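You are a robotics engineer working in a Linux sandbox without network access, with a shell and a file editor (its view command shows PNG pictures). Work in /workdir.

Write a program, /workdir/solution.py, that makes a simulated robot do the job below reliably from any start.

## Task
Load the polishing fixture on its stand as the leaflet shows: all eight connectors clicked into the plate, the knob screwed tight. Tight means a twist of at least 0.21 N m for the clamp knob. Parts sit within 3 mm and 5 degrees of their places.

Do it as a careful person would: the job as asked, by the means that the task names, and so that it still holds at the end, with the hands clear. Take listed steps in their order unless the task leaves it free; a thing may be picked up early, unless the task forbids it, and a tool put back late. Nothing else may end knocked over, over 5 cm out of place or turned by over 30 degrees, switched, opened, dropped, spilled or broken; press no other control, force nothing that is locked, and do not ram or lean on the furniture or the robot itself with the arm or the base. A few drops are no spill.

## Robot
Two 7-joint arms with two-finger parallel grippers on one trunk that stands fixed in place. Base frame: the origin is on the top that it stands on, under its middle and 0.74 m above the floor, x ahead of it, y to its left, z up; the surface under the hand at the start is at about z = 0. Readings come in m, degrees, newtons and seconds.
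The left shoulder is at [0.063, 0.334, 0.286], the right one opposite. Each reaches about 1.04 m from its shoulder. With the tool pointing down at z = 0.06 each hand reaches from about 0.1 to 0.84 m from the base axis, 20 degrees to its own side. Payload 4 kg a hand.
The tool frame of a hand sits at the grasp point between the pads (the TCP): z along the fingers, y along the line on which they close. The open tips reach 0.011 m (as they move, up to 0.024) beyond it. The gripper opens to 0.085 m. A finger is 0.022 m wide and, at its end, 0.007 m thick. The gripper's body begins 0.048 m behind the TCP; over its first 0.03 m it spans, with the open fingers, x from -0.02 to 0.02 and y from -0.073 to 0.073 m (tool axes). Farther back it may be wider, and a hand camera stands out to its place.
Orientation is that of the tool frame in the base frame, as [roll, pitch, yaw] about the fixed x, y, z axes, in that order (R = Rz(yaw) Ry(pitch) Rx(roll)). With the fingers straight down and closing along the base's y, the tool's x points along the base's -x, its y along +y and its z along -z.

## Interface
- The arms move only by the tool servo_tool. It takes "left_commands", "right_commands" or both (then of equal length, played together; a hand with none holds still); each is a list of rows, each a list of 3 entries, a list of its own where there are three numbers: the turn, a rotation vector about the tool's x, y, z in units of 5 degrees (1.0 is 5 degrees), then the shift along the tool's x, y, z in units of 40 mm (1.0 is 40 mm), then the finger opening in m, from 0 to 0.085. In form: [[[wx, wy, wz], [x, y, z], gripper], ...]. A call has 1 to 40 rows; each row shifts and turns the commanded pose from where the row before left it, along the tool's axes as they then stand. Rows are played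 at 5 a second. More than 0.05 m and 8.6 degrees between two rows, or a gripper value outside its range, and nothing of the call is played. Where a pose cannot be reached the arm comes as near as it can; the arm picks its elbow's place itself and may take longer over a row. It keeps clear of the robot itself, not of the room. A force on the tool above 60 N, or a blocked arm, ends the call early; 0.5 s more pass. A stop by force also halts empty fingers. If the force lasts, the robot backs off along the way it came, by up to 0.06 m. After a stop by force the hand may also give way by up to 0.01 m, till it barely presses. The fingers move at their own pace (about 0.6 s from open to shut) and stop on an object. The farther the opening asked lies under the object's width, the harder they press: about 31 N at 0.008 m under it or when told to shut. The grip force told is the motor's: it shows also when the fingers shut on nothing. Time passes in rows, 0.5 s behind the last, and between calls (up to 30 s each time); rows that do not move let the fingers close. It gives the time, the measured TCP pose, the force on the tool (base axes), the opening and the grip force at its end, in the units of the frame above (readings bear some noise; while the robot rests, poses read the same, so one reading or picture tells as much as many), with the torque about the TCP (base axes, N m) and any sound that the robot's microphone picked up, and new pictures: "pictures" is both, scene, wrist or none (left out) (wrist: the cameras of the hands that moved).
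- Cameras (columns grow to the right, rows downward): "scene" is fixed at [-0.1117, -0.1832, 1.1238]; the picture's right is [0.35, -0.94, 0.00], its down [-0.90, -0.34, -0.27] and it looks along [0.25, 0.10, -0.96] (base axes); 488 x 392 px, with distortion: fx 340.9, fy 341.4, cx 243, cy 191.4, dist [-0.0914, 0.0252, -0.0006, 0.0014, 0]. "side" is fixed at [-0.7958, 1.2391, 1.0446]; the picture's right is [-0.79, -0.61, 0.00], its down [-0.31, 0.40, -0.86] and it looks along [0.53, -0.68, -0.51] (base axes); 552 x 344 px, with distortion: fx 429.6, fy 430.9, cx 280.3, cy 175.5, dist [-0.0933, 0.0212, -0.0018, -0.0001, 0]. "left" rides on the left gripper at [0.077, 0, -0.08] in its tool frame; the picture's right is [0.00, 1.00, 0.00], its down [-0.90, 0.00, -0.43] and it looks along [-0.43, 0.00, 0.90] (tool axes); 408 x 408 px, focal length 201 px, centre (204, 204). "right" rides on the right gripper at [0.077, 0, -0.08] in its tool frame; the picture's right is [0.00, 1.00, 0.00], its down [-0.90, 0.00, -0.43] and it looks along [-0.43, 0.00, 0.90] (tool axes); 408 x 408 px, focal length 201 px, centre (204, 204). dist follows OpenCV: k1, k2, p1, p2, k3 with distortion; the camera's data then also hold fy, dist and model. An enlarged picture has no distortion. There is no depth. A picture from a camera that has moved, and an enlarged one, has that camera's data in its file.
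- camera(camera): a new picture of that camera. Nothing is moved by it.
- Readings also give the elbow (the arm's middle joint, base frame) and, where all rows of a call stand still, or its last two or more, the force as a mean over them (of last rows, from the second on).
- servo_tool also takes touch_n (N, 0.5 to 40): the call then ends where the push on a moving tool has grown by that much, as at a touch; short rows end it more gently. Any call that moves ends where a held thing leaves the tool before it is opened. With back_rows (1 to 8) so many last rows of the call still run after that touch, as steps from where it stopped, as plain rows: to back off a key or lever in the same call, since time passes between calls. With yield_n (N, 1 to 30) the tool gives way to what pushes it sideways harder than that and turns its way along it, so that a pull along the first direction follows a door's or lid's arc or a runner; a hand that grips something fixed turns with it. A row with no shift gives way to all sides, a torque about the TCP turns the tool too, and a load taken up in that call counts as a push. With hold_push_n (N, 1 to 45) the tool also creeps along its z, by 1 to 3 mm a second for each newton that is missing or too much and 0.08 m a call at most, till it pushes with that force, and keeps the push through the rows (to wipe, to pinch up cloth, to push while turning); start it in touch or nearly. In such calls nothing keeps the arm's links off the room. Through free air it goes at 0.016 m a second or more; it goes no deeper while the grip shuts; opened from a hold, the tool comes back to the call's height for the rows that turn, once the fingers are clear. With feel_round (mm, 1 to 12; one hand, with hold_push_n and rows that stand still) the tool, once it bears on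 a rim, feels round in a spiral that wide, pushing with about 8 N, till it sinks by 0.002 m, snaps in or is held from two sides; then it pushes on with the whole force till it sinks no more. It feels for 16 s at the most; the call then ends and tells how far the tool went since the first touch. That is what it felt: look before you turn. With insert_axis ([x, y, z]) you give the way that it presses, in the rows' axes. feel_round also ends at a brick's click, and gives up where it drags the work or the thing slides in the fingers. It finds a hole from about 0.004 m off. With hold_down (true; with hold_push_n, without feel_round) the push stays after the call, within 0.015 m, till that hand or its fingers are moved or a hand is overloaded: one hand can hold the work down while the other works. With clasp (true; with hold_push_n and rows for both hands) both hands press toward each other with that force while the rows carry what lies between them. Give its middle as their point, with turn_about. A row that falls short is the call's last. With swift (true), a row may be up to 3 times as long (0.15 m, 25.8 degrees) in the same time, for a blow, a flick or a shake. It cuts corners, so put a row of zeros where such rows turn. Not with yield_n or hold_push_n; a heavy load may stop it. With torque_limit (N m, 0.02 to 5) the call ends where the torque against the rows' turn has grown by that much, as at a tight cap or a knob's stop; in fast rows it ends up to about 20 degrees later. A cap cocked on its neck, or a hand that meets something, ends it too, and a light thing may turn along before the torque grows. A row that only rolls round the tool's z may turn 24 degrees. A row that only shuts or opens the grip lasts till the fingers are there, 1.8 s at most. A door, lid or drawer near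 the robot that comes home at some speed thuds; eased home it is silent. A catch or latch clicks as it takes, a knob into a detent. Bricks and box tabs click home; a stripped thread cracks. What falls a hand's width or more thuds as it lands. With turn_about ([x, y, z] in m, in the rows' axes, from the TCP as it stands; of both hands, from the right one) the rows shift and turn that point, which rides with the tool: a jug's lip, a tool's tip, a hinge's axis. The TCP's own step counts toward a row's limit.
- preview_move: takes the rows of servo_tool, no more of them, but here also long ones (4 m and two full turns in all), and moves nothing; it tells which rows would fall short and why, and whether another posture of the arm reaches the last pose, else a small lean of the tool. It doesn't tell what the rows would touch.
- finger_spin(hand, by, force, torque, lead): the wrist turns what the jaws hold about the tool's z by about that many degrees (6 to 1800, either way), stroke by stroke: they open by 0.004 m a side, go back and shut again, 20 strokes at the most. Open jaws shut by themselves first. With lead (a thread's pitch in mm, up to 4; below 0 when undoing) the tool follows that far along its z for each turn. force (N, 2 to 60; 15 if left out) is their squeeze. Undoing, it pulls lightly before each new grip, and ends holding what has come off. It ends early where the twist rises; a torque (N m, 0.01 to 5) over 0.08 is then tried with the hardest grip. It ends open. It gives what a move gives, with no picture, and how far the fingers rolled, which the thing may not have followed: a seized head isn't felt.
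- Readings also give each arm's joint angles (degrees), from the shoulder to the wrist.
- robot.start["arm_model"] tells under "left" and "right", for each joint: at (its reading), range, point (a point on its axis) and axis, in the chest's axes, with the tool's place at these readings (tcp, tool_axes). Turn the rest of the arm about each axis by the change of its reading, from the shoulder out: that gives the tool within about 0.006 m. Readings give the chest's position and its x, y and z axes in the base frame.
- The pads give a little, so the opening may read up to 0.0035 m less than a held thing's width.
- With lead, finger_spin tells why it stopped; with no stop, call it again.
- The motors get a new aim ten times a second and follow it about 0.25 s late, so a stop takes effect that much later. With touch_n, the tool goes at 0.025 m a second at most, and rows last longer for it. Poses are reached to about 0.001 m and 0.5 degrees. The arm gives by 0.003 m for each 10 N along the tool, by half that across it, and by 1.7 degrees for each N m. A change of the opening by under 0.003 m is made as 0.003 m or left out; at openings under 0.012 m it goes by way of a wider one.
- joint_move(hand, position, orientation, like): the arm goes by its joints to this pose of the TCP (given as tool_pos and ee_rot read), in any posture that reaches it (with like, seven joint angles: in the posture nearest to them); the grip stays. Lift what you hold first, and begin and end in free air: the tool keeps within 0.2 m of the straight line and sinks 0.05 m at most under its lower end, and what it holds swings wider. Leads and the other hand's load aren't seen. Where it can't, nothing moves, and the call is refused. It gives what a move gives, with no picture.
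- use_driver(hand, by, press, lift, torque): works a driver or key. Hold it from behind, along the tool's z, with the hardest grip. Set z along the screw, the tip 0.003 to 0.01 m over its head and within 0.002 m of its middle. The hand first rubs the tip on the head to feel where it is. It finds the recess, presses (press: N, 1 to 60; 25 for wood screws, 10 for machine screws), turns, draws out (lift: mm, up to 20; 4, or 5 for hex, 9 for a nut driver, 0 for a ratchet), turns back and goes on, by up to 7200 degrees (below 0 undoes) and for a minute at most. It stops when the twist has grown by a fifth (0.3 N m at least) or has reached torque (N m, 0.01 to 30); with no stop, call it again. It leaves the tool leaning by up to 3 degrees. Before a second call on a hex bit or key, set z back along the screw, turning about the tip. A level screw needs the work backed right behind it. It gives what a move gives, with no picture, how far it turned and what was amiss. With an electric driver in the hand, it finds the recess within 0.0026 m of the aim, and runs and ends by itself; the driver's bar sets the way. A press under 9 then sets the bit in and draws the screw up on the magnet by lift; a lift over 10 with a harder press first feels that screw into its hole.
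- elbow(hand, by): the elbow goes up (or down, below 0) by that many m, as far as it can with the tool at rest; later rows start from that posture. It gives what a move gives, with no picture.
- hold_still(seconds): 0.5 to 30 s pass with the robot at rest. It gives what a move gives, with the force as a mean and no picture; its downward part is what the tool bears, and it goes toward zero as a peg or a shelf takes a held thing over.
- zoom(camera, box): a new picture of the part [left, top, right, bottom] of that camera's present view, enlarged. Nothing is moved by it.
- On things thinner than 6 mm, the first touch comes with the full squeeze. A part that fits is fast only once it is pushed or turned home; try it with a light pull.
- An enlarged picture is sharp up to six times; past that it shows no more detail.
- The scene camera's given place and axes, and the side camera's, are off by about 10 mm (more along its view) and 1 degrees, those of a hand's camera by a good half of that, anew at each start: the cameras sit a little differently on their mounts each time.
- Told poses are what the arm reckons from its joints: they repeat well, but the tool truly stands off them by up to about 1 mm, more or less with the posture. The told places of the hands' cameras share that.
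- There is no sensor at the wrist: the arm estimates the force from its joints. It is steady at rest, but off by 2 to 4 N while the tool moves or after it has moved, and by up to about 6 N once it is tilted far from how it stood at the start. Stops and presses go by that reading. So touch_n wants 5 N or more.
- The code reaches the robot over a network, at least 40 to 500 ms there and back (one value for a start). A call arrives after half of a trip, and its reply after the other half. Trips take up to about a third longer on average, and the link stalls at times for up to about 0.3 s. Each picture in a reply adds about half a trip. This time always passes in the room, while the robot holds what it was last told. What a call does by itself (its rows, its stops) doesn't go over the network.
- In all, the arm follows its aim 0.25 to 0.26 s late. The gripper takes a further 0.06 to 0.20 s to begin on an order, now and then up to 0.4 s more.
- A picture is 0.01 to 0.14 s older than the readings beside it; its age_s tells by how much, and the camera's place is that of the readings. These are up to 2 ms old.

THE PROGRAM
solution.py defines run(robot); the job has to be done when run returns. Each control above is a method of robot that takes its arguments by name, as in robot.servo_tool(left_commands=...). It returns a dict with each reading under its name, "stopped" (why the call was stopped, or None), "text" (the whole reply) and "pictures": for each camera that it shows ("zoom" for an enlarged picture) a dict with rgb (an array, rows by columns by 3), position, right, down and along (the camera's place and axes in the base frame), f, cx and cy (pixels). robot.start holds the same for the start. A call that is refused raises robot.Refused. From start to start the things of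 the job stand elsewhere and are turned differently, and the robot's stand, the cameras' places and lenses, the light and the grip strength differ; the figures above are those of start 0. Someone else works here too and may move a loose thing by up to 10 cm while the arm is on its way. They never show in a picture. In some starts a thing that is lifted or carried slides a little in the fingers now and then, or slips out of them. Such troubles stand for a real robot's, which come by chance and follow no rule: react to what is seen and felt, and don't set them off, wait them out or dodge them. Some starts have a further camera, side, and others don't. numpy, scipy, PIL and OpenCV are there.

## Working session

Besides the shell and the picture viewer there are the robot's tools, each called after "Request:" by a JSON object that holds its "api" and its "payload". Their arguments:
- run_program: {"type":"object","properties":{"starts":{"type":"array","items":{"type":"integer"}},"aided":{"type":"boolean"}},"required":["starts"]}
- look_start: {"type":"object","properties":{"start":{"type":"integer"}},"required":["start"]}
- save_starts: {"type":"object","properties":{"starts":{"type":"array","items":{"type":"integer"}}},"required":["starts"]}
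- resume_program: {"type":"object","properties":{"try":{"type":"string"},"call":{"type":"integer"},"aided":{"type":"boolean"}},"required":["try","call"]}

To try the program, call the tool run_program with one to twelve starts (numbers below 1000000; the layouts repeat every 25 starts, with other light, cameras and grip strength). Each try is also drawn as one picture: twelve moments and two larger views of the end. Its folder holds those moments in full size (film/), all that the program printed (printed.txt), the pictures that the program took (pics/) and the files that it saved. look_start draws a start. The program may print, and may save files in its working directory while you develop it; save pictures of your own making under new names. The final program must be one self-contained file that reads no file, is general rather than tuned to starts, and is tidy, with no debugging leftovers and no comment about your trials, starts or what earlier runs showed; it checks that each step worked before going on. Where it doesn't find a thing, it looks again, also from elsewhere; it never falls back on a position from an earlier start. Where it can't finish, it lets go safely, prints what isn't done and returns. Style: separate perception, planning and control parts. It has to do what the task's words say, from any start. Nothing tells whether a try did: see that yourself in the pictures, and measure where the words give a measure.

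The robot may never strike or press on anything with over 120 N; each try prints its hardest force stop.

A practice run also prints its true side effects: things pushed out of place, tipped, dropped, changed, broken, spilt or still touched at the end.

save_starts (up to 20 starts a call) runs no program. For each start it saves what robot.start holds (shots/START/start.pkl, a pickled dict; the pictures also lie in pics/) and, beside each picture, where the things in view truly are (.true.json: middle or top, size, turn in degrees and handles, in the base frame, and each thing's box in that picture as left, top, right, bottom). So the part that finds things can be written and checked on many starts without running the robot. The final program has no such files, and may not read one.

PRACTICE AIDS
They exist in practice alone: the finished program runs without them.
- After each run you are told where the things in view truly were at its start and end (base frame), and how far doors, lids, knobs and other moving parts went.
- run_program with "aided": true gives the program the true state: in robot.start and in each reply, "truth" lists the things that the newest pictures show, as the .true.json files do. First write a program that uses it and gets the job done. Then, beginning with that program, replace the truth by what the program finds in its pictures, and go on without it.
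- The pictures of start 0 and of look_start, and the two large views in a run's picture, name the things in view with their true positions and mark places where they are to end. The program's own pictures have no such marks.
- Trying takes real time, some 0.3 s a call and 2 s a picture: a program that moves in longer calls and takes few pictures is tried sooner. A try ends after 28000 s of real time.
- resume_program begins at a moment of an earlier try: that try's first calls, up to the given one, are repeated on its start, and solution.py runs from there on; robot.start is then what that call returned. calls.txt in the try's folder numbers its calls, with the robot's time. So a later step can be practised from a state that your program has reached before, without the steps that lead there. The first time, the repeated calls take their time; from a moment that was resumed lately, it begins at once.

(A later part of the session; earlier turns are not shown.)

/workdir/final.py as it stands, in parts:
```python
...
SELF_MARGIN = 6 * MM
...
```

```bash
cd /workdir
for s in 25 26 36 28 31; do echo == $s; grep "DROP\|TRUTH\|FOUND\|BACK\|askew\|PRINT\|REFUSED\|no way\|PICK" runs/027_start$s/debug.txt | cut -c1-190; done
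```

```text
== 25
[20 t0] DROP boot guide on stand [331.02  -0.04   0.  ]
[20 t0] PICK boot guide left y210 t15 c5 [198.51 451.01  -0.26]
[38 t47] TRUTH [{'name': 'boot guide', 'centre': [0.345, 0.0, 0.031], 'size': [0.124, 0.124, 0.029], 'yaw': -45.0, 'tilt': 16, 'foot_top_z': [-0.007, 0.068]}]
[41 t49]   askew#25 boot guide [341.23  -0.13  17.87] y1.3 l[-0.22 16.33] s0.81/0.91
[42 t49]   askew#26 boot guide [340.89   0.01  16.81] y1.2 l[-0.38 15.63] s0.94/0.91
[42 t49] FOUND [340.89   0.01  16.81] y1.2 l[-0.38 15.63]
[42 t49] PICK boot guide left y210 t15 c1 [340.89   0.01  16.81]
[45 t53]   askew#28 boot guide [341.46   0.16  17.32] y1.2 l[-0.3  15.63] s0.99/0.79
[48 t56]   askew#29 boot guide [341.43  -0.06  17.53] y1.2 l[-0.31 15.57] s1.00/0.71
[61 t76] BACK
[61 t76] DROP boot guide on clamp knob [  96.67 -102.12    0.  ]
[61 t76] PICK boot guide left y210 t15 c2 [198.43 451.24   0.51]
[77 t102] TRUTH [{'name': 'boot guide', 'centre': [0.092, -0.11, 0.024], 'size': [0.124, 0.124, 0.029], 'yaw': -44.0, 'tilt': 9, 'foot_top_z': [-0.002, 0.051]}]
[83 t104]   askew#40 boot guide [  93.27 -108.22   11.74] y0.4 l[ 9.   -4.58] s0.88/1.00
[84 t104]   askew#41 boot guide [  93.36 -108.13   10.69] y0.3 l[ 7.82 -4.41] s0.99/1.00
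[84 t104] FOUND [  93.36 -108.13   10.69] y0.3 l[ 7.82 -4.41]
[84 t104] PICK boot guide left y210 t15 c0 [  93.36 -108.13   10.69]
[87 t109]   askew#43 boot guide [  92.68 -107.33   10.32] y0.3 l[ 8.23 -4.55] s1.00/0.99
[90 t112]   askew#44 boot guide [  92.66 -108.21   10.52] y0.4 l[ 8.13 -4.37] s1.00/0.81
[104 t136] BACK
[104 t136] DROP polishing plate on stand [336.02  -0.05   0.  ]
[104 t136] PICK polishing plate left y150 t15 c2 [222.77 238.43  -0.07]
[120 t161] TRUTH [{'name': 'polishing plate', 'centre': [0.354, 0.001, 0.063], 'size': [0.13, 0.13, 0.095], 'yaw': 0.0, 'tilt': 15, 'foot_top_z': [0.0, 0.125]}]
[123 t162]   askew#52 polishing plate [341.95   0.8   17.67] y0.3 l[-0.23 14.96] s0.93/0.89
[124 t162]   askew#53 polishing plate [342.     0.7   17.08] y0.1 l[ 0.   15.04] s0.95/0.90
[124 t162] FOUND [342.     0.7   17.08] y0.1 l[ 0.   15.04]
[124 t162] PICK polishing plate left y150 t15 c1 [342.     0.7   17.08]
[127 t167]   askew#55 polishing plate [342.9    0.92  17.59] y0.2 l[-0.14 14.91] s0.98/0.89
[130 t169]   askew#56 polishing plate [342.06   1.12  17.46] y0.1 l[-0.05 15.04] s0.97/0.83
[143 t189] BACK
[143 t189] DROP small ring weight on boot guide [229.45 506.02   0.  ]
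[143 t189] PICK small ring weight left y195 t15 c1 [  12.24 -188.33   -0.01]
[161 t222] TRUTH [{'name': 'small ring weight', 'centre': [0.232, 0.51, 0.011], 'size': [0.042, 0.042, 0.014], 'yaw': -40.0, 'tilt': 12, 'foot_top_z': [-0.001, 0.023]}]
[164 t223] FOUND [231.96 511.92  -0.22] y89.9 l[-0. -0.]
[164 t223] PICK small ring weight left y150 t15 c5 [231.96 511.92  -0.22]
[167 t227]   askew#66 small ring weight [231.64 510.51  -0.41] y90.4 l[-9.23  6.47] s0.90/1.00
[177 t246] PRINT Setback: the small ring weight has slid in the fingers.
[184 t254] PRINT Setback: the small ring weight has slid in the fingers.
[195 t267] PICK small ring weight left y225 t15 c1 [ 110.48 -149.47   -0.71]
[215 t290] BACK
== 26
[21 t0] DROP boot guide on large ring weight [ 494.9  -393.47    0.  ]
[21 t0] PICK boot guide right y60 t30 c0 [324.37 430.25   0.46]
[41 t51] TRUTH [{'name': 'boot guide', 'centre': [0.496, -0.396, 0.024], 'size': [0.124, 0.124, 0.029], 'yaw': 0.0, 'tilt': 9, 'foot_top_z': [-0.002, 0.049]}]
[45 t52]   askew#27 boot guide [ 494.69 -393.4     9.1 ] y-0.0 l[7.19 2.27] s1.00/0.98
[46 t52]   askew#28 boot guide [ 494.55 -393.54    9.56] y-0.0 l[8.17 2.18] s1.00/0.98
[46 t52] FOUND [ 494.55 -393.54    9.56] y-0.0 l[8.17 2.18]
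[46 t52] PICK boot guide right y60 t30 c0 [ 494.55 -393.54    9.56]
[49 t56]   askew#30 boot guide [ 495.09 -394.02   10.39] y-0.0 l[8.13 2.22] s1.00/0.73
[52 t59]   askew#31 boot guide [ 494.94 -393.78    9.87] y0.0 l[8.22 2.31] s1.00/0.69
[56 t67] PRINT Setback: the boot guide slipped out.
[60 t69]   askew#34 boot guide [ 490.88 -394.56    9.62] y0.4 l[7.45 1.81] s1.00/0.98
[61 t69]   askew#35 boot guide [ 490.94 -394.71   10.11] y0.4 l[8.15 2.12] s1.00/0.97
[61 t69] PICK boot guide right y60 t30 c0 [ 490.94 -394.71   10.11]
[64 t73]   askew#37 boot guide [ 490.88 -394.61   10.2 ] y0.4 l[7.98 2.35] s1.00/0.74
[67 t75]   askew#38 boot guide [ 490.93 -394.35   10.12] y0.5 l[8.11 2.32] s1.00/0.69
[72 t84] PRINT Setback: the boot guide slipped out.
[76 t86]   askew#41 boot guide [ 488.85 -399.21    9.32] y2.5 l[7.56 1.72] s0.98/0.96
[77 t86]   askew#42 boot guide [ 488.82 -399.29    9.67] y2.4 l[7.8  1.67] s1.00/0.96
[77 t86] PICK boot guide right y45 t30 c0 [ 488.82 -399.29    9.67]
[80 t90]   askew#44 boot guide [ 489.09 -398.93    9.86] y2.5 l[7.88 1.79] s1.00/0.80
[83 t92]   askew#45 boot guide [ 489.38 -398.74    9.71] y2.5 l[7.99 1.71] s1.00/0.70
[98 t116] BACK
[98 t116] DROP small ring weight on large ring weight [ 479.1  -374.76    0.  ]
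[98 t116] PICK small ring weight right y330 t0 c2 [ 315.03 -250.31   -0.42]
[115 t143] TRUTH [{'name': 'small ring weight', 'centre': [0.478, -0.385, 0.014], 'size': [0.042, 0.042, 0.014], 'yaw': -8.0, 'tilt': 20, 'foot_top_z': [0.0, 0.028]}]
[119 t144]   askew#54 small ring weight [ 478.29 -383.41    7.26] y-0.2 l[17.15 -3.06] s0.90/1.00
[120 t144]   askew#55 small ring weight [ 478.68 -383.12    7.84] y-0.4 l[19.58 -6.12] s1.00/1.00
[120 t144] FOUND [ 478.68 -383.12    7.84] y-0.4 l[19.58 -6.12]
[120 t144] PICK small ring weight right y255 t0 c1 [ 478.68 -383.12    7.84]
[123 t152]   askew#57 small ring weight [ 478.47 -381.59    6.19] y-0.5 l[21.32 -3.73] s1.00/1.00
[126 t154]   askew#58 small ring weight [ 478.53 -381.43    5.76] y-2.3 l[20.8  -4.46] s0.99/1.00
[139 t172] BACK
[139 t172] DROP small ring weight on boot guide [313.79 490.51   0.  ]
[139 t172] PICK small ring weight left y225 t0 c0 [ 316.01 -251.1    -0.47]
[159 t209] TRUTH [{'name': 'small ring weight', 'centre': [0.305, 0.492, 0.011], 'size': [0.042, 0.042, 0.014], 'yaw': 129.0, 'tilt': 13, 'foot_top_z': [-0.001, 0.024]}]
[164 t211]   askew#68 small ring weight [303.81 493.83   0.44] y-0.2 l[-11.06  -4.38] s0.91/1.00
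[165 t211]   askew#69 small ring weight [303.98 493.42   1.09] y-0.2 l[-11.06  -4.28] s0.88/1.00
[165 t211] FOUND [303.98 493.42   1.09] y-0.2 l[-11.06  -4.28]
[165 t211] PICK small ring weight left y15 t0 c1 [303.98 493.42   1.09]
[168 t219]   askew#71 small ring weight [305.43 490.65   3.93] y1.5 l[-13.8   -6.65] s0.96/1.00
[171 t221]   askew#72 small ring weight [305.18 490.53   3.13] y1.3 l[-12.11  -5.33] s0.91/1.00
[176 t231] PRINT Setback: the small ring weight slipped out.
[179 t233] PICK small ring weight left y105 t0 c3 [298.9  498.81   0.04]
[182 t239]   askew#76 small ring weight [301.44 496.76   2.39] y1.5 l[-7.17 -2.7 ] s1.00/1.00
[185 t241]   askew#77 small ring weight [301.98 495.97   1.81] y1.6 l[-9.01 -3.71] s0.99/1.00
[199 t265] BACK
[199 t265] DROP boot guide on stand [180.94   0.62   0.  ]
[199 t265] PICK boot guide left y345 t0 c1 [324.56 429.45   0.14]
[216 t292] TRUTH [{'name': 'boot guide', 'centre': [0.154, 0.005, 0.019], 'size': [0.124, 0.124, 0.029], 'yaw': -77.0, 'tilt': 4, 'foot_top_z': [-0.001, 0.039]}]
[221 t294]   askew#87 boot guide [155.68   5.7    5.82] y13.1 l[-0.35 -4.47] s0.89/0.97
[222 t294]   askew#88 boot guide [155.74   5.63   5.49] y13.0 l[ 0.2  -4.41] s0.92/0.97
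[222 t294] FOUND [155.74   5.63   5.49] y13.0 l[ 0.2  -4.41]
[222 t294] PICK boot guide left y225 t0 c1 [155.74   5.63   5.49]
[225 t299]   askew#90 boot guide [156.1    5.51   5.45] y13.0 l[ 0.2  -4.47] s1.00/1.00
[228 t301]   askew#91 boot guide [155.52   5.52   4.89] y12.9 l[ 0.36 -4.36] s1.00/0.94
[241 t321] BACK
== 36
[18 t0] DROP polishing plate on boot guide [308.92 465.6    0.  ]
[18 t0] PICK polishing plate left y75 t15 c2 [184.09 194.99   0.36]
[35 t39] TRUTH [{'name': 'polishing plate', 'centre': [0.311, 0.466, 0.051], 'size': [0.13, 0.13, 0.095], 'yaw': 179.0, 'tilt': 3, 'foot_top_z': [-0.001, 0.102]}]
[38 t40] FOUND [308.82 465.47   2.07] y179.5 l[ 0. -0.]
[38 t40] PICK polishing plate left y75 t15 c1 [308.82 465.47   2.07]
[41 t42]   askew#25 polishing plate [309.13 465.61   4.3 ] y179.4 l[-1.47  2.02] s1.00/1.03
[44 t44]   askew#26 polishing plate [308.9  465.03   4.03] y179.4 l[-1.6   2.11] s0.99/0.87
[57 t63] BACK
[57 t63] DROP boot guide on large ring weight [ 312.41 -450.66    0.  ]
[57 t63] PICK boot guide left y240 t30 c1 [232.31 401.32   0.52]
[74 t95] TRUTH [{'name': 'boot guide', 'centre': [0.311, -0.454, 0.024], 'size': [0.124, 0.124, 0.029], 'yaw': 179.0, 'tilt': 9, 'foot_top_z': [-0.001, 0.049]}]
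[78 t97]   askew#35 boot guide [ 311.59 -451.58   11.81] y-0.8 l[10.52  0.75] s0.74/0.95
[79 t97]   askew#36 boot guide [ 311.8  -451.09   10.65] y-0.7 l[8.86 1.39] s1.00/0.95
[79 t97] FOUND [ 311.8  -451.09   10.65] y-0.7 l[8.86 1.39]
[79 t97] PICK boot guide right y240 t15 c1 [ 311.8  -451.09   10.65]
[85 t113]   askew#38 boot guide [ 311.18 -451.34    9.97] y-1.0 l[9.06 0.8 ] s1.00/1.00
[88 t116]   askew#39 boot guide [ 310.6  -451.46   10.36] y-1.0 l[8.92 0.99] s1.00/0.80
[102 t139] BACK
[102 t139] DROP small ring weight on boot guide [280.07 441.33   0.  ]
[102 t139] PICK small ring weight left y240 t0 c2 [  50.35 -129.23   -0.13]
[123 t184] TRUTH [{'name': 'small ring weight', 'centre': [0.282, 0.445, 0.011], 'size': [0.042, 0.042, 0.014], 'yaw': 174.0, 'tilt': 13, 'foot_top_z': [-0.002, 0.025]}]
[127 t185]   askew#48 small ring weight [282.28 442.63   0.84] y-0.7 l[-9.05  8.37] s0.99/1.00
[128 t185]   askew#49 small ring weight [281.95 442.33   0.69] y-0.7 l[-9.02  9.85] s0.90/1.00
[128 t185] FOUND [281.95 442.33   0.69] y-0.7 l[-9.02  9.85]
[128 t185] PICK small ring weight left y180 t0 c6 [281.95 442.33   0.69]
[131 t194]   askew#51 small ring weight [281.63 444.44   0.9 ] y-0.5 l[-8.27  9.88] s0.85/1.00
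[134 t196]   askew#52 small ring weight [281.54 444.37   2.01] y-0.5 l[-8.19  9.67] s0.87/1.00
[148 t218] BACK
[148 t218] DROP boot guide on clamp knob [376.48 276.9    0.  ]
[148 t218] PICK boot guide left y165 t15 c6 [232.58 401.48   0.81]
[165 t244] TRUTH [{'name': 'boot guide', 'centre': [0.377, 0.288, 0.024], 'size': [0.124, 0.124, 0.029], 'yaw': -46.0, 'tilt': 9, 'foot_top_z': [-0.004, 0.052]}]
[169 t245]   askew#61 boot guide [376.93 285.86  10.17] y-1.4 l[-6.57  1.01] s0.74/0.98
[170 t245]   askew#62 boot guide [377.14 286.42  10.28] y-1.6 l[-8.88  2.37] s1.00/0.98
[170 t245] FOUND [377.14 286.42  10.28] y-1.6 l[-8.88  2.37]
[170 t245] PICK boot guide left y165 t15 c1 [377.14 286.42  10.28]
[173 t250]   askew#64 boot guide [377.55 286.57  10.56] y-1.6 l[-8.74  2.16] s1.00/0.91
[176 t252]   askew#65 boot guide [377.47 286.61  10.45] y-1.6 l[-8.68  2.23] s1.00/0.77
[189 t270] BACK
== 28
[17 t0] DROP boot guide on large ring weight [ 291.62 -485.18    0.  ]
[17 t0] PICK boot guide right y75 t30 c1 [264.57 450.18   0.22]
[31 t43] REFUSED joint_move it found no way there; nothing moved [  9.  17.  39. 118. -94.   2.  39.] [ 566. -594.  278.]
[31 t43] PRINT EXP boot guide a joint move was refused: it found no way there; nothing moved
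== 31
[24 t0] DROP boot guide on large ring weight [ 217.81 -431.47    0.  ]
[24 t0] PICK boot guide right y60 t15 c0 [247.63 358.51   0.64]
[32 t26]   askew#27 boot guide [239.62 346.42   7.46] y43.7 l[ 1.94 -1.95] s0.11/0.69
[33 t28] PRINT EXP boot guide the boot guide isn't seen in its place
```

```bash
cd /workdir && ls && wc -l src/*.py && cat build.sh
```

```text
base0.py
build.sh
cal0.pkl
cals.pkl
clicks.py
debug.py
debug.txt
dev.py
ed.py
emb.py
exp.py
final.py
fit0.py
found.pkl
held_cases.pkl
hv.py
lay.py
lint.py
lv.py
m1.py
m10.py
m11.py
m12.py
m13.py
m14.py
m15.py
m16.py
m17.py
m18.py
m19.py
m2.py
m20.py
m21.py
m22.py
m23.py
m24.py
m25.py
m26.py
m27.py
m28.py
m29.py
m3.py
m30.py
m31.py
m32.py
m33.py
m34.py
m35.py
m36.py
m37.py
m38.py
m39.py
m4.py
m5.py
m6.py
m7.py
m8.py
m9.py
mkx.py
mounts.py
old
p1.py
p2.py
p3.py
par0.pkl
pics
runs
shots
show.py
solution.py
src
start0
t.py
tools.py
v
walls.pkl
xbase.py
   128 src/a_geom.py
   201 src/b_view.py
   132 src/c_parts.py
   125 src/d2_conn.py
   163 src/d_search.py
    49 src/e_world.py
   265 src/f_arm.py
   295 src/g_plan.py
   179 src/h_control.py
   487 src/i_job.py
  2024 total
#!/bin/bash
cd /workdir; cat src/a_*.py src/b_*.py src/c_*.py src/d_*.py src/d2_*.py src/e_*.py src/f_*.py src/g_*.py src/h_*.py src/i_*.py > final.py
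if [ "$1" = final ]; then cp final.py solution.py; else cat final.py debug.py $@ > solution.py; fi
python3 lint.py; python3 -c "import final" && wc -l final.py
```

```bash
cd /workdir && cat src/i_job.py
```

```text
# ======================================================================================================
# The job
# ======================================================================================================

STACK = {PLATE: 0.030, GUIDE: 0.058, LARGE_RING: 0.0865, SMALL_RING: 0.1005, KNOB: 0.1145}
BENCH_MIDDLE = (0.25, -0.05)
SEARCH_SPOTS = np.array([(x, y, 0) for x in (0.3, 0.05, 0.52) for y in (-0.1, 0.15, -0.35, 0.4, -0.58)])
STRAY = 0.13
SURE, SURE_ASKEW = 0.5, 0.65


class Lookout:
    """Keeps the world up to date by taking views."""

    def __init__(self, robot, world, pilot):
        self.world, self.pilot, self.arms = world, pilot, pilot.planner.arms
        self.scene = Camera(robot, "scene")

    def is_free(self, pose, seeker):
        """Whether nothing else that is known lies at this place."""
        others = [thing for thing in self.world.things if thing is not seeker and thing.carrier is None]
        return not any(thing.kind.covers(apply(inverse(thing.pose), pose[:3, 3])) for thing in others)

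    def search(self, camera, table, thing):
        """The pose at which an enlarged view confirms the thing on this map, or None."""
        for guess in table.guesses(thing.kind, 4, 0.5):
            if self.is_free(guess, thing):
                fit = fit_on_table(camera.look(apply(guess, thing.kind.hull(15))), thing.kind, guess, any_yaw=True)
                if fit.score > SURE and fit.seen > 0.5:
                    return fit.pose if thing.place is None else turned_like(fit.pose, thing.pose, thing.kind.period)
        return None

    def search_astray(self, camera, thing):
        """The pose of a connector that stands near where it was lost, or of a round part that rests askew there, or None."""
        kind, near = thing.kind, upright(*thing.pose[:2, 3], 0, yaw_of(thing.pose))
        view = camera.look(apply(near, ring_points(STRAY + kind.radius, 0.02)))
        if kind is CONNECTOR:
            for other in self.world.all(CONNECTOR):
                view.hide(apply(other.pose, kind.hull(4)))
            guess = guess_connector(view, near, STRAY)
            view = camera.look(apply(guess, kind.hull(15)))
            fit = fit_on_table(view, kind, guess)
            return fit.pose if fit.score > SURE and shows_connector(view, fit.pose) and self.is_free(fit.pose, thing) else None
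        guess = fit_askew(view, kind, shifted(near, STACK[kind] * UP), STRAY).pose
        fit = fit_askew(camera.look(apply(guess, kind.hull(15))), kind, guess, 8 * MM)
        return fit.pose if fit.score > SURE_ASKEW and fit.seen > 0.7 else None

    def scan(self, camera, centre, reach):
        """Look for the lost things by their footprints on the mat."""
        table = TableMap(camera.look(), centre, reach)
        for thing in [thing for thing in self.world.lost if thing.kind is not CONNECTOR]:
            pose = self.search(camera, table, thing)
            if pose is not None:
                self.world.find(thing, pose)

    def scan_closely(self, camera, centre):
        """Look for the things that were lost near this point: in their places after all, or astray."""
        for thing in [thing for thing in self.world.lost if thing.place is not None and apart(thing.pose, frame(centre)) < 0.3]:
            if thing.carrier and self.is_there(camera, thing):
                self.world.find(thing, thing.pose, thing.carrier)
            elif thing.kind is not HOLDER and (pose := self.search_astray(camera, thing)) is not None:
                self.world.find(thing, pose)

    def learn_bench(self):
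        """Register the scene camera on the things found so far, and find the leaflet, the mat and the partition in it."""
        if not self.world.things:
            return
        self.scene.mount = self.scene.told
        drift, score = find_drift(self.scene.look(), [(thing.kind, thing.pose) for thing in self.world.things])
        if score < 0.4:
            return
        self.scene.mount = drift @ self.scene.told
        self.scan(self.scene, BENCH_MIDDLE, 0.7)
        view, stand = self.scene.look(), self.world.one(STAND)
        leaflet = max((fit_leaflet([view], guess, 20) for guess in guess_leaflet(view)), key=lambda fit: fit.score)
        if stand and leaflet.score > 0.3:
            self.world.things.append(Thing(LEAFLET, leaflet.pose))
            self.world.mat = mat_corners(view)
            self.world.partition = find_partition(self.world.mat, bench_frame(stand.pose, leaflet.pose), leaflet.pose)

    def survey(self):
        """Find everything on the bench. Fingers that don't stand out against their background are turned to another."""
        self.world.lost += [Thing(kind, None) for kind in (STAND, HOLDER, HOLDER, PLATE, GUIDE, LARGE_RING, SMALL_RING, KNOB)]
        for arm in self.arms:
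            for _ in range(4):
                if arm.camera.calibrate():
                    break
                arm.move(arm.aim @ upright(0, 0, 0, -20 * np.sign(arm.joints[6])))
            self.scan(arm.camera, BENCH_MIDDLE, 0.6)
        self.learn_bench()
        self.seek()
        for holder in self.world.all(HOLDER):
            self.world.things += [Thing(CONNECTOR, frame((spot + 8 * UP) * MM), holder) for spot in SLOT_SPOTS]

    def look_from_above(self):
        for arm in self.arms:
            self.pilot.rest(arm)
        if self.world.partition is None:
            self.learn_bench()
        else:
            self.scan(self.scene, BENCH_MIDDLE, 0.7)

    def look_down_on(self, spot):
        viewpoint = self.pilot.planner.viewpoint(spot, self.pilot.busy)
        if viewpoint:
            arm, joints = viewpoint
            self.pilot.travel(arm, joints)
            self.scan(arm.camera, spot, 0.3)
            self.scan_closely(arm.camera, spot)
            if self.world.partition is None:
                self.learn_bench()

    def seek(self):
        """Look for what is lost: around where it was, then with the scene camera, then from one place after another."""
        last = [thing.pose[:3, 3] * (1, 1, 0) for thing in self.world.lost if thing.place is not None]
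        close = [spot + offset for spot in last for offset in ((0, 0, 0), *ring_points(0.08, 0, 3))]
        looks = [*[partial(self.look_down_on, spot) for spot in close], self.look_from_above,
                 *[partial(self.look_down_on, spot) for spot in SEARCH_SPOTS]]
        for look in looks:
            if not self.world.missing():
                return
            try:
                look()
            except Setback as setback:
                print(f"While looking around, {setback}.")
        if self.world.missing():
            raise Failure(f"the {self.world.missing().name} isn't found")

    def track(self, view, thing):
        """Correct the place of a thing that should be where it was; tells whether it is, or None if it is hidden."""
        pose = upright(*thing.pose[:2, 3], 0 if thing.carrier is None else STACK[thing.kind], yaw_of(thing.pose))
        fit = fit_on_table(view, thing.kind, pose)
        if fit.seen < 0.12 and not view.shows(view.project(apply(pose, thing.kind.hull()))).all():
            return None
        if thing.carrier is None and thing.kind.is_round and fit.score < SURE_ASKEW:
            askew = fit_askew(view, thing.kind, thing.pose, 6 * MM)
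            fit = askew if askew.score > max(SURE_ASKEW, fit.score + 0.2) else fit
        if fit.score > SURE - 0.05:
            thing.put(fit.pose, thing.carrier)
        return fit.score > SURE - 0.05

    def is_there(self, camera, thing):
        """Whether an enlarged view shows the thing in its place; None if it is hidden."""
        view = camera.look(apply(thing.pose, thing.kind.hull(10)))
        return shows_connector(view, thing.pose) if thing.kind is CONNECTOR and thing.carrier else self.track(view, thing)

    def miss(self, thing):
        self.world.lose(thing)
        raise Setback(f"the {thing.kind.name} isn't seen in its place")

    def check_around(self, arm, centre):
        """Follow the loose things near the hand that somebody has moved; tells whether there were any."""
        view, moved = arm.camera.look(), False
        for thing in self.world.things:
            if thing.carrier is None and thing.kind not in (STAND, LEAFLET, CONNECTOR) and apart(thing.pose, centre) < 0.25:
                in_sight = np.mean(view.shows(view.project(apply(thing.pose, thing.kind.hull())))) > 0.5
                if in_sight and fit_on_table(view, thing.kind, thing.pose).score < 0.4:
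                    pose = self.search(arm.camera, TableMap(view, thing.pose[:2, 3], STRAY + thing.kind.radius), thing)
                    if pose is not None:
                        moved |= apart(pose, thing.pose) > 8 * MM
                        thing.put(pose)
        return moved

    def check_part(self, arm, part):
        """Measure a part that is about to be taken; a connector in a holder is measured by that."""
        thing = part.carrier or part
        view = arm.camera.look(apply(thing.pose, thing.kind.hull(10)))
        if not self.track(view, thing):
            self.miss(thing)
        if thing is not part and shows_connector(view, part.pose) is False:
            self.miss(part)

    def check_hold(self, arm, part, seat, leeway):
        """Measure the held part in the fingers, and what it is to be set on; tells whether the part has slid."""
        anchor = seat.carrier
        points = [apply(part.pose, part.kind.hull(12)), *([apply(anchor.pose, anchor.kind.hull(5))] if anchor else [])]
        view = arm.camera.look(np.vstack(points))
        fit = fit_held(view, part.kind, part.pose, leeway)
        slid = has_slid(part.pose, fit.pose) and (part.kind is not CONNECTOR or leeway is ANY_SLIDE)
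        if fit.score > 0.35:
            part.put(fit.pose, arm)
        view.hide(apply(part.pose, part.kind.hull(2)))
        if anchor and self.track(view, anchor) is False and part.kind is CONNECTOR:
            raise Setback(f"the {anchor.kind.name} isn't seen in its place")
        return slid


ENTRIES = {PLATE: 10 * MM, CONNECTOR: 10 * MM, GUIDE: 67 * MM, LARGE_RING: 38.5 * MM, SMALL_RING: 24.5 * MM, KNOB: 10.5 * MM}
CLEAR_HEIGHT = 0.17
TOUCH = 9
PUSH_FORCES, PUSH_LEANS = range(13, 50, 4), (0.14, 0.22, 0.08)
KNOB_LEAD, KNOB_TURNS, KNOB_TORQUE = 1.25, 6, 0.32


def tool_over(part, seat, height):
    """The tool's pose that holds the part this high over the seat, turned the nearest way that fits."""
    return shifted(turned_like(seat.pose, part.pose, part.kind.period), height * UP) @ inverse(part.place)


class Handler:
    """Takes parts and sets them down."""

    def __init__(self, world, pilot, lookout):
        self.world, self.pilot, self.lookout = world, pilot, lookout
        self.held, self.height_in_doubt = None, False

    def descend(self, arm, stance, way):
        """Follow the way down but for its last pose, once the arm is known to reach that."""
        if not arm.can_reach(*way):
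            arm.shunned.append(stance.joints)
            raise Setback(f"the {arm.side} arm can't come down in this posture")
        arm.move(*way[:-1])

    def pick(self, arm, stance):
        part, grip, grasp = stance.target, GRIPS[stance.target.kind], stance.grasp.pose
        self.pilot.travel(arm, stance.joints)
        if self.lookout.check_around(arm, part.pose):
            raise Setback("something was moved")
        self.lookout.check_part(arm, part)
        near = max(0.07 - part.pose[2, 3], (part.kind.size[2] + 8) * MM) - grip.tips * MM
        arm.opening = grip.opening()
        above = shifted(part.pose @ grasp, rise_over(part.pose) * UP)
        self.descend(arm, stance, [above, shifted(part.pose @ grasp, near * UP), part.pose @ grasp])
        try:
            self.lookout.check_part(arm, part)
            goal = part.pose @ grasp
            arm.move(shifted(goal, near * UP), goal, step=0.005, touch_n=TOUCH)
            if arm.pose[2, 3] > goal[2, 3] + 2.5 * MM:
                raise Setback(f"the fingers met something beside the {part.kind.name}")
            arm.set_fingers(0.0)
            if abs(arm.gap - grip.width(stance.grasp.yaw)) > 4 * MM:
                arm.set_fingers(grip.opening())
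                raise Setback(f"the fingers didn't close on the {part.kind.name}")
            part.put(part.pose, arm)
            part.place[1, 3] = inverse(grasp)[1, 3]
            self.held, self.height_in_doubt = part, False
        finally:
            arm.rise_to(above[2, 3])

    def let_go(self, arm):
        """Open the fingers; gives the part that was in them."""
        part, self.held = self.held, None
        part.put(part.pose)
        arm.set_fingers(GRIPS[part.kind].opening())
        return part

    def check_grip(self, arm):
        if self.held and arm.gap < 2 * MM:
            part = self.let_go(arm)
            self.world.lose(part)
            arm.rise_to(CLEAR_HEIGHT)
            raise Setback(f"the {part.kind.name} slipped out")

    def check_hold(self, arm, seat, leeway):
        """A connector is easily mixed up with others behind it, so its slide is confirmed from higher up."""
        self.check_grip(arm)
        part, held_at, start = self.held, self.held.place, arm.aim
        slid = self.lookout.check_hold(arm, part, seat, leeway)
        if slid and part.kind is CONNECTOR:
            part.place = held_at
            arm.move(shifted(start, 0.04 * UP))
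            slid = self.lookout.check_hold(arm, part, seat, leeway)
            arm.move(start)
        if slid:
            self.height_in_doubt = True
            raise Setback(f"the {part.kind.name} has slid in the fingers")

    def place(self, arm, stance):
        part, seat = self.held, stance.target
        self.check_grip(arm)
        self.pilot.travel(arm, stance.joints)
        self.check_hold(arm, seat, ANY_SLIDE)
        entry = ENTRIES[part.kind] if seat.carrier else 0.0
        above = tool_over(part, seat, rise_over(seat.pose))
        self.descend(arm, stance, [above, tool_over(part, seat, entry + 14 * MM), tool_over(part, seat, 0)])
        try:
            self.check_hold(arm, seat, STEADY)
            if part.kind is CONNECTOR and seat.carrier and self.height_in_doubt:
                self.gauge(arm, seat)
            goal = tool_over(part, seat, 0)
            arm.move(tool_over(part, seat, entry + 7 * MM), step=0.005)
            if seat.carrier is None:
                self.sink(arm, shifted(goal, -10 * MM * UP), TOUCH)
            elif part.kind is CONNECTOR:
                self.click_in(arm, seat, goal)
            elif part.kind is KNOB:
                self.screw_on(arm, goal)
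            else:
                self.lower(arm, goal)
            self.let_go(arm).put(seat.pose, seat.carrier)
        except Failure:
            self.let_go(arm)
            raise
        finally:
            arm.rise_to(above[2, 3])
        if self.lookout.is_there(arm.camera, part) is False:
            self.lookout.miss(part)

    def sink(self, arm, goal, force, step=4 * MM):
        """Go straight down until the force is felt or the goal is passed; gives the height left."""
        arm.sink(arm.aim[2, 3] - goal[2, 3] + 5 * MM, force, step)
        self.check_grip(arm)
        return arm.pose[2, 3] - goal[2, 3]

    def gauge(self, arm, seat):
        """Touch the connector on the rim of its socket, to learn how low it hangs in the fingers."""
        part, hover, rim = self.held, arm.aim, seat.pose[2, 3] + ENTRIES[CONNECTOR]
        arm.move(shifted(tool_over(part, seat, 22 * MM), 4 * MM * hover[:3, 1]), step=0.005)
        self.sink(arm, tool_over(part, seat, 5 * MM), TOUCH - 2)
        if not arm.stopped:
            raise Setback("the connector doesn't touch its socket")
        part.put(at_height(arm.camera.pose[:3, 3], part.pose, rim), arm)
        arm.rise_to(tool_over(part, seat, 22 * MM)[2, 3])
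        self.lookout.check_hold(arm, part, seat, AT_KNOWN_HEIGHT)
        self.height_in_doubt = False

    def lower(self, arm, goal):
        if self.sink(arm, goal, TOUCH) > 2.5 * MM:
            arm.feel_in(TOUCH)
            if self.sink(arm, goal, TOUCH + 3) > 2.5 * MM:
                raise Setback(f"the {self.held.kind.name} doesn't go down")

    def click_in(self, arm, seat, goal):
        """Only the click tells that a connector is home. The push leans inwards, so that the plate doesn't tip."""
        arm.heard = ""
        if self.sink(arm, goal, TOUCH - 1, 2.5 * MM) > 8 * MM and "snap" not in arm.heard:
            arm.feel_in(TOUCH)
        if "snap" in arm.heard:
            return arm.rise_to(arm.pose[2, 3])
        if arm.pose[2, 3] - goal[2, 3] > 8 * MM or apart(arm.pose, goal) > 4 * MM:
            self.height_in_doubt = True
            raise Setback("the connector doesn't find its socket")
        inward, touching = unit((seat.carrier.pose - seat.pose)[:3, 3] * (1, 1, 0)), arm.aim
        for lean in PUSH_LEANS:
            self.push_home(arm, lean * inward - UP)
            if "snap" in arm.heard:
                return
            arm.set_fingers(GRIPS[CONNECTOR].opening())
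            arm.move(touching)
            arm.set_fingers(0.0)
        raise Failure("a connector doesn't click")

    def push_home(self, arm, way):
        """Push harder and harder until the click is heard, or the fingers stray or slide; then ease off."""
        touching, start = arm.aim, arm.pose
        for force in PUSH_FORCES:
            arm.press(touching, force * way)
            if "snap" in arm.heard or arm.stopped or apart(arm.pose, start) > 2.2 * MM or start[2, 3] - arm.pose[2, 3] > 7 * MM:
                break
        arm.move(shifted(touching, (arm.pose[2, 3] - start[2, 3]) * UP), step=0.004)

    def screw_on(self, arm, goal):
        """The knob is tight once the twist has risen to the torque after its whole thread; if it jams early, it is undone."""
        if self.sink(arm, goal, 6) > (KNOB_TURNS * KNOB_LEAD + 2) * MM:
            arm.feel_in(TOUCH)
        turned = 0
        for _ in range(8):
            turned += arm.spin(1800, force=15, torque=KNOB_TORQUE, lead=KNOB_LEAD)
            if "rose to the torque" in (arm.stopped or ""):
                if turned > 360 * KNOB_TURNS / 2:
                    return
                arm.spin(-turned - 180, force=30, lead=-KNOB_LEAD)
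                turned = 0
        raise Failure("the clamp knob doesn't come tight")

    def put_down(self, arm):
        """Set the held part on whatever is under it."""
        arm.sink(arm.aim[2, 3], TOUCH, 4 * MM)
        self.let_go(arm)
        arm.rise_to(CLEAR_HEIGHT)


STEP_NAMES = ("the plate on its stand", "the far four connectors", "the near four connectors", "the boot guide",
              "the large ring weight", "the small ring weight", "the clamp knob")


@dataclass
class Step:
    """A step of the leaflet: its parts, and the seats that they go into."""
    parts: list
    seats: list

    def open_ends(self):
        """The parts and the seats that are still to be joined."""
        pairs = [(part, seat) for part in self.parts for seat in self.seats
                 if part.carrier is seat.carrier and apart(part.pose, seat.pose) < 10 * MM]
        joined = [one for pair in pairs for one in pair]
        return [part for part in self.parts if part not in joined], [seat for seat in self.seats if seat not in joined]


def leaflet_steps(world):
    """The steps that STEP_NAMES lists. A seated plate has the axes of the stand."""
    stand, plate, guide = world.one(STAND), world.one(PLATE), world.one(GUIDE)
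    bench = inverse(bench_frame(stand.pose, world.one(LEAFLET).pose))
    far, near = sorted(world.all(HOLDER), key=lambda holder: -(bench @ holder.pose)[1, 3])

    def sockets(side):
        spots = [spot for spot in (SOCKET_SPOTS + 3 * UP) * MM if side * apply(bench @ stand.pose, spot)[1] > 0]
        return [Thing(CONNECTOR, frame(spot), plate) for spot in spots]

    def stacking(kind, carrier):
        return Step([world.one(kind)], [Thing(kind, frame((STACK[kind] - STACK.get(carrier.kind, 0)) * UP), carrier)])

    return [stacking(PLATE, stand), Step(world.on(far), sockets(1)), Step(world.on(near), sockets(-1)), stacking(GUIDE, plate),
            *[stacking(kind, guide) for kind in (LARGE_RING, SMALL_RING, KNOB)]]


MOST_TRIES = 20


class Job:
    def __init__(self, robot):
        self.world, self.arms = World(), [Arm(robot, side) for side in ("left", "right")]
        self.planner = Planner(self.world, self.arms)
        self.pilot = Pilot(self.planner)
        self.lookout = Lookout(robot, self.world, self.pilot)
        self.handler = Handler(self.world, self.pilot, self.lookout)
        self.steps_done = 0

    def bring_held(self, seats):
        """Bring the held part into one of the seats, or else to a free spot."""
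        arm, part = self.pilot.busy, self.handler.held
        self.handler.check_grip(arm)
        stance = self.planner.onward(arm, part, seats)
        if not stance:
            raise Setback(f"there is no place for the {part.kind.name}")
        self.handler.place(arm, stance)

    def bring_one(self, parts, seats):
        """Bring one of the parts into one of the seats, or to a free spot on its way there."""
        transfer = self.planner.next_transfer(parts, seats, self.pilot.busy)
        if not transfer:
            self.pilot.forget()
            raise Setback(f"no grasp brings the {parts[0].kind.name} on")
        try:
            self.handler.pick(transfer.arm, transfer.pick)
        except Setback:
            transfer.arm.shunned.append(transfer.pick.joints)
            raise
        self.handler.place(transfer.arm, transfer.place)

    def work_through(self, step):
        tries = 0
        while (ends := step.open_ends())[1]:
            try:
                self.bring_held(ends[1]) if self.handler.held else self.bring_one(*ends)
            except Setback as setback:
                print(f"Setback: {setback}.")
            self.lookout.seek()
            tries += 1
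            if len(step.open_ends()[1]) < len(ends[1]):
                tries = 0
                self.pilot.forget()
            elif tries > MOST_TRIES:
                raise Failure("too many setbacks in a row")

    def work(self):
        self.lookout.survey()
        for step in leaflet_steps(self.world):
            self.work_through(step)
            self.steps_done += 1

    def stand_down(self):
        """Set down what is still held, and take the hands out of the way."""
        self.pilot.forget()
        for tries_left in reversed(range(5)):
            try:
                if self.handler.held:
                    self.bring_held([]) if tries_left > 1 else self.handler.put_down(self.pilot.busy)
                for arm in self.arms:
                    self.pilot.rest(arm)
                return
            except Setback as setback:
                print(f"While standing down, {setback}.")


def run(robot):
    job = Job(robot)
    try:
        job.work()
    except Exception as failure:
        print(f"Stopped ({type(failure).__name__}): {failure}.")
    job.stand_down()
    left = STEP_NAMES[job.steps_done:]
    print(f"Not done: {', '.join(left)}." if left else "The fixture is loaded and the knob is tight.")
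```

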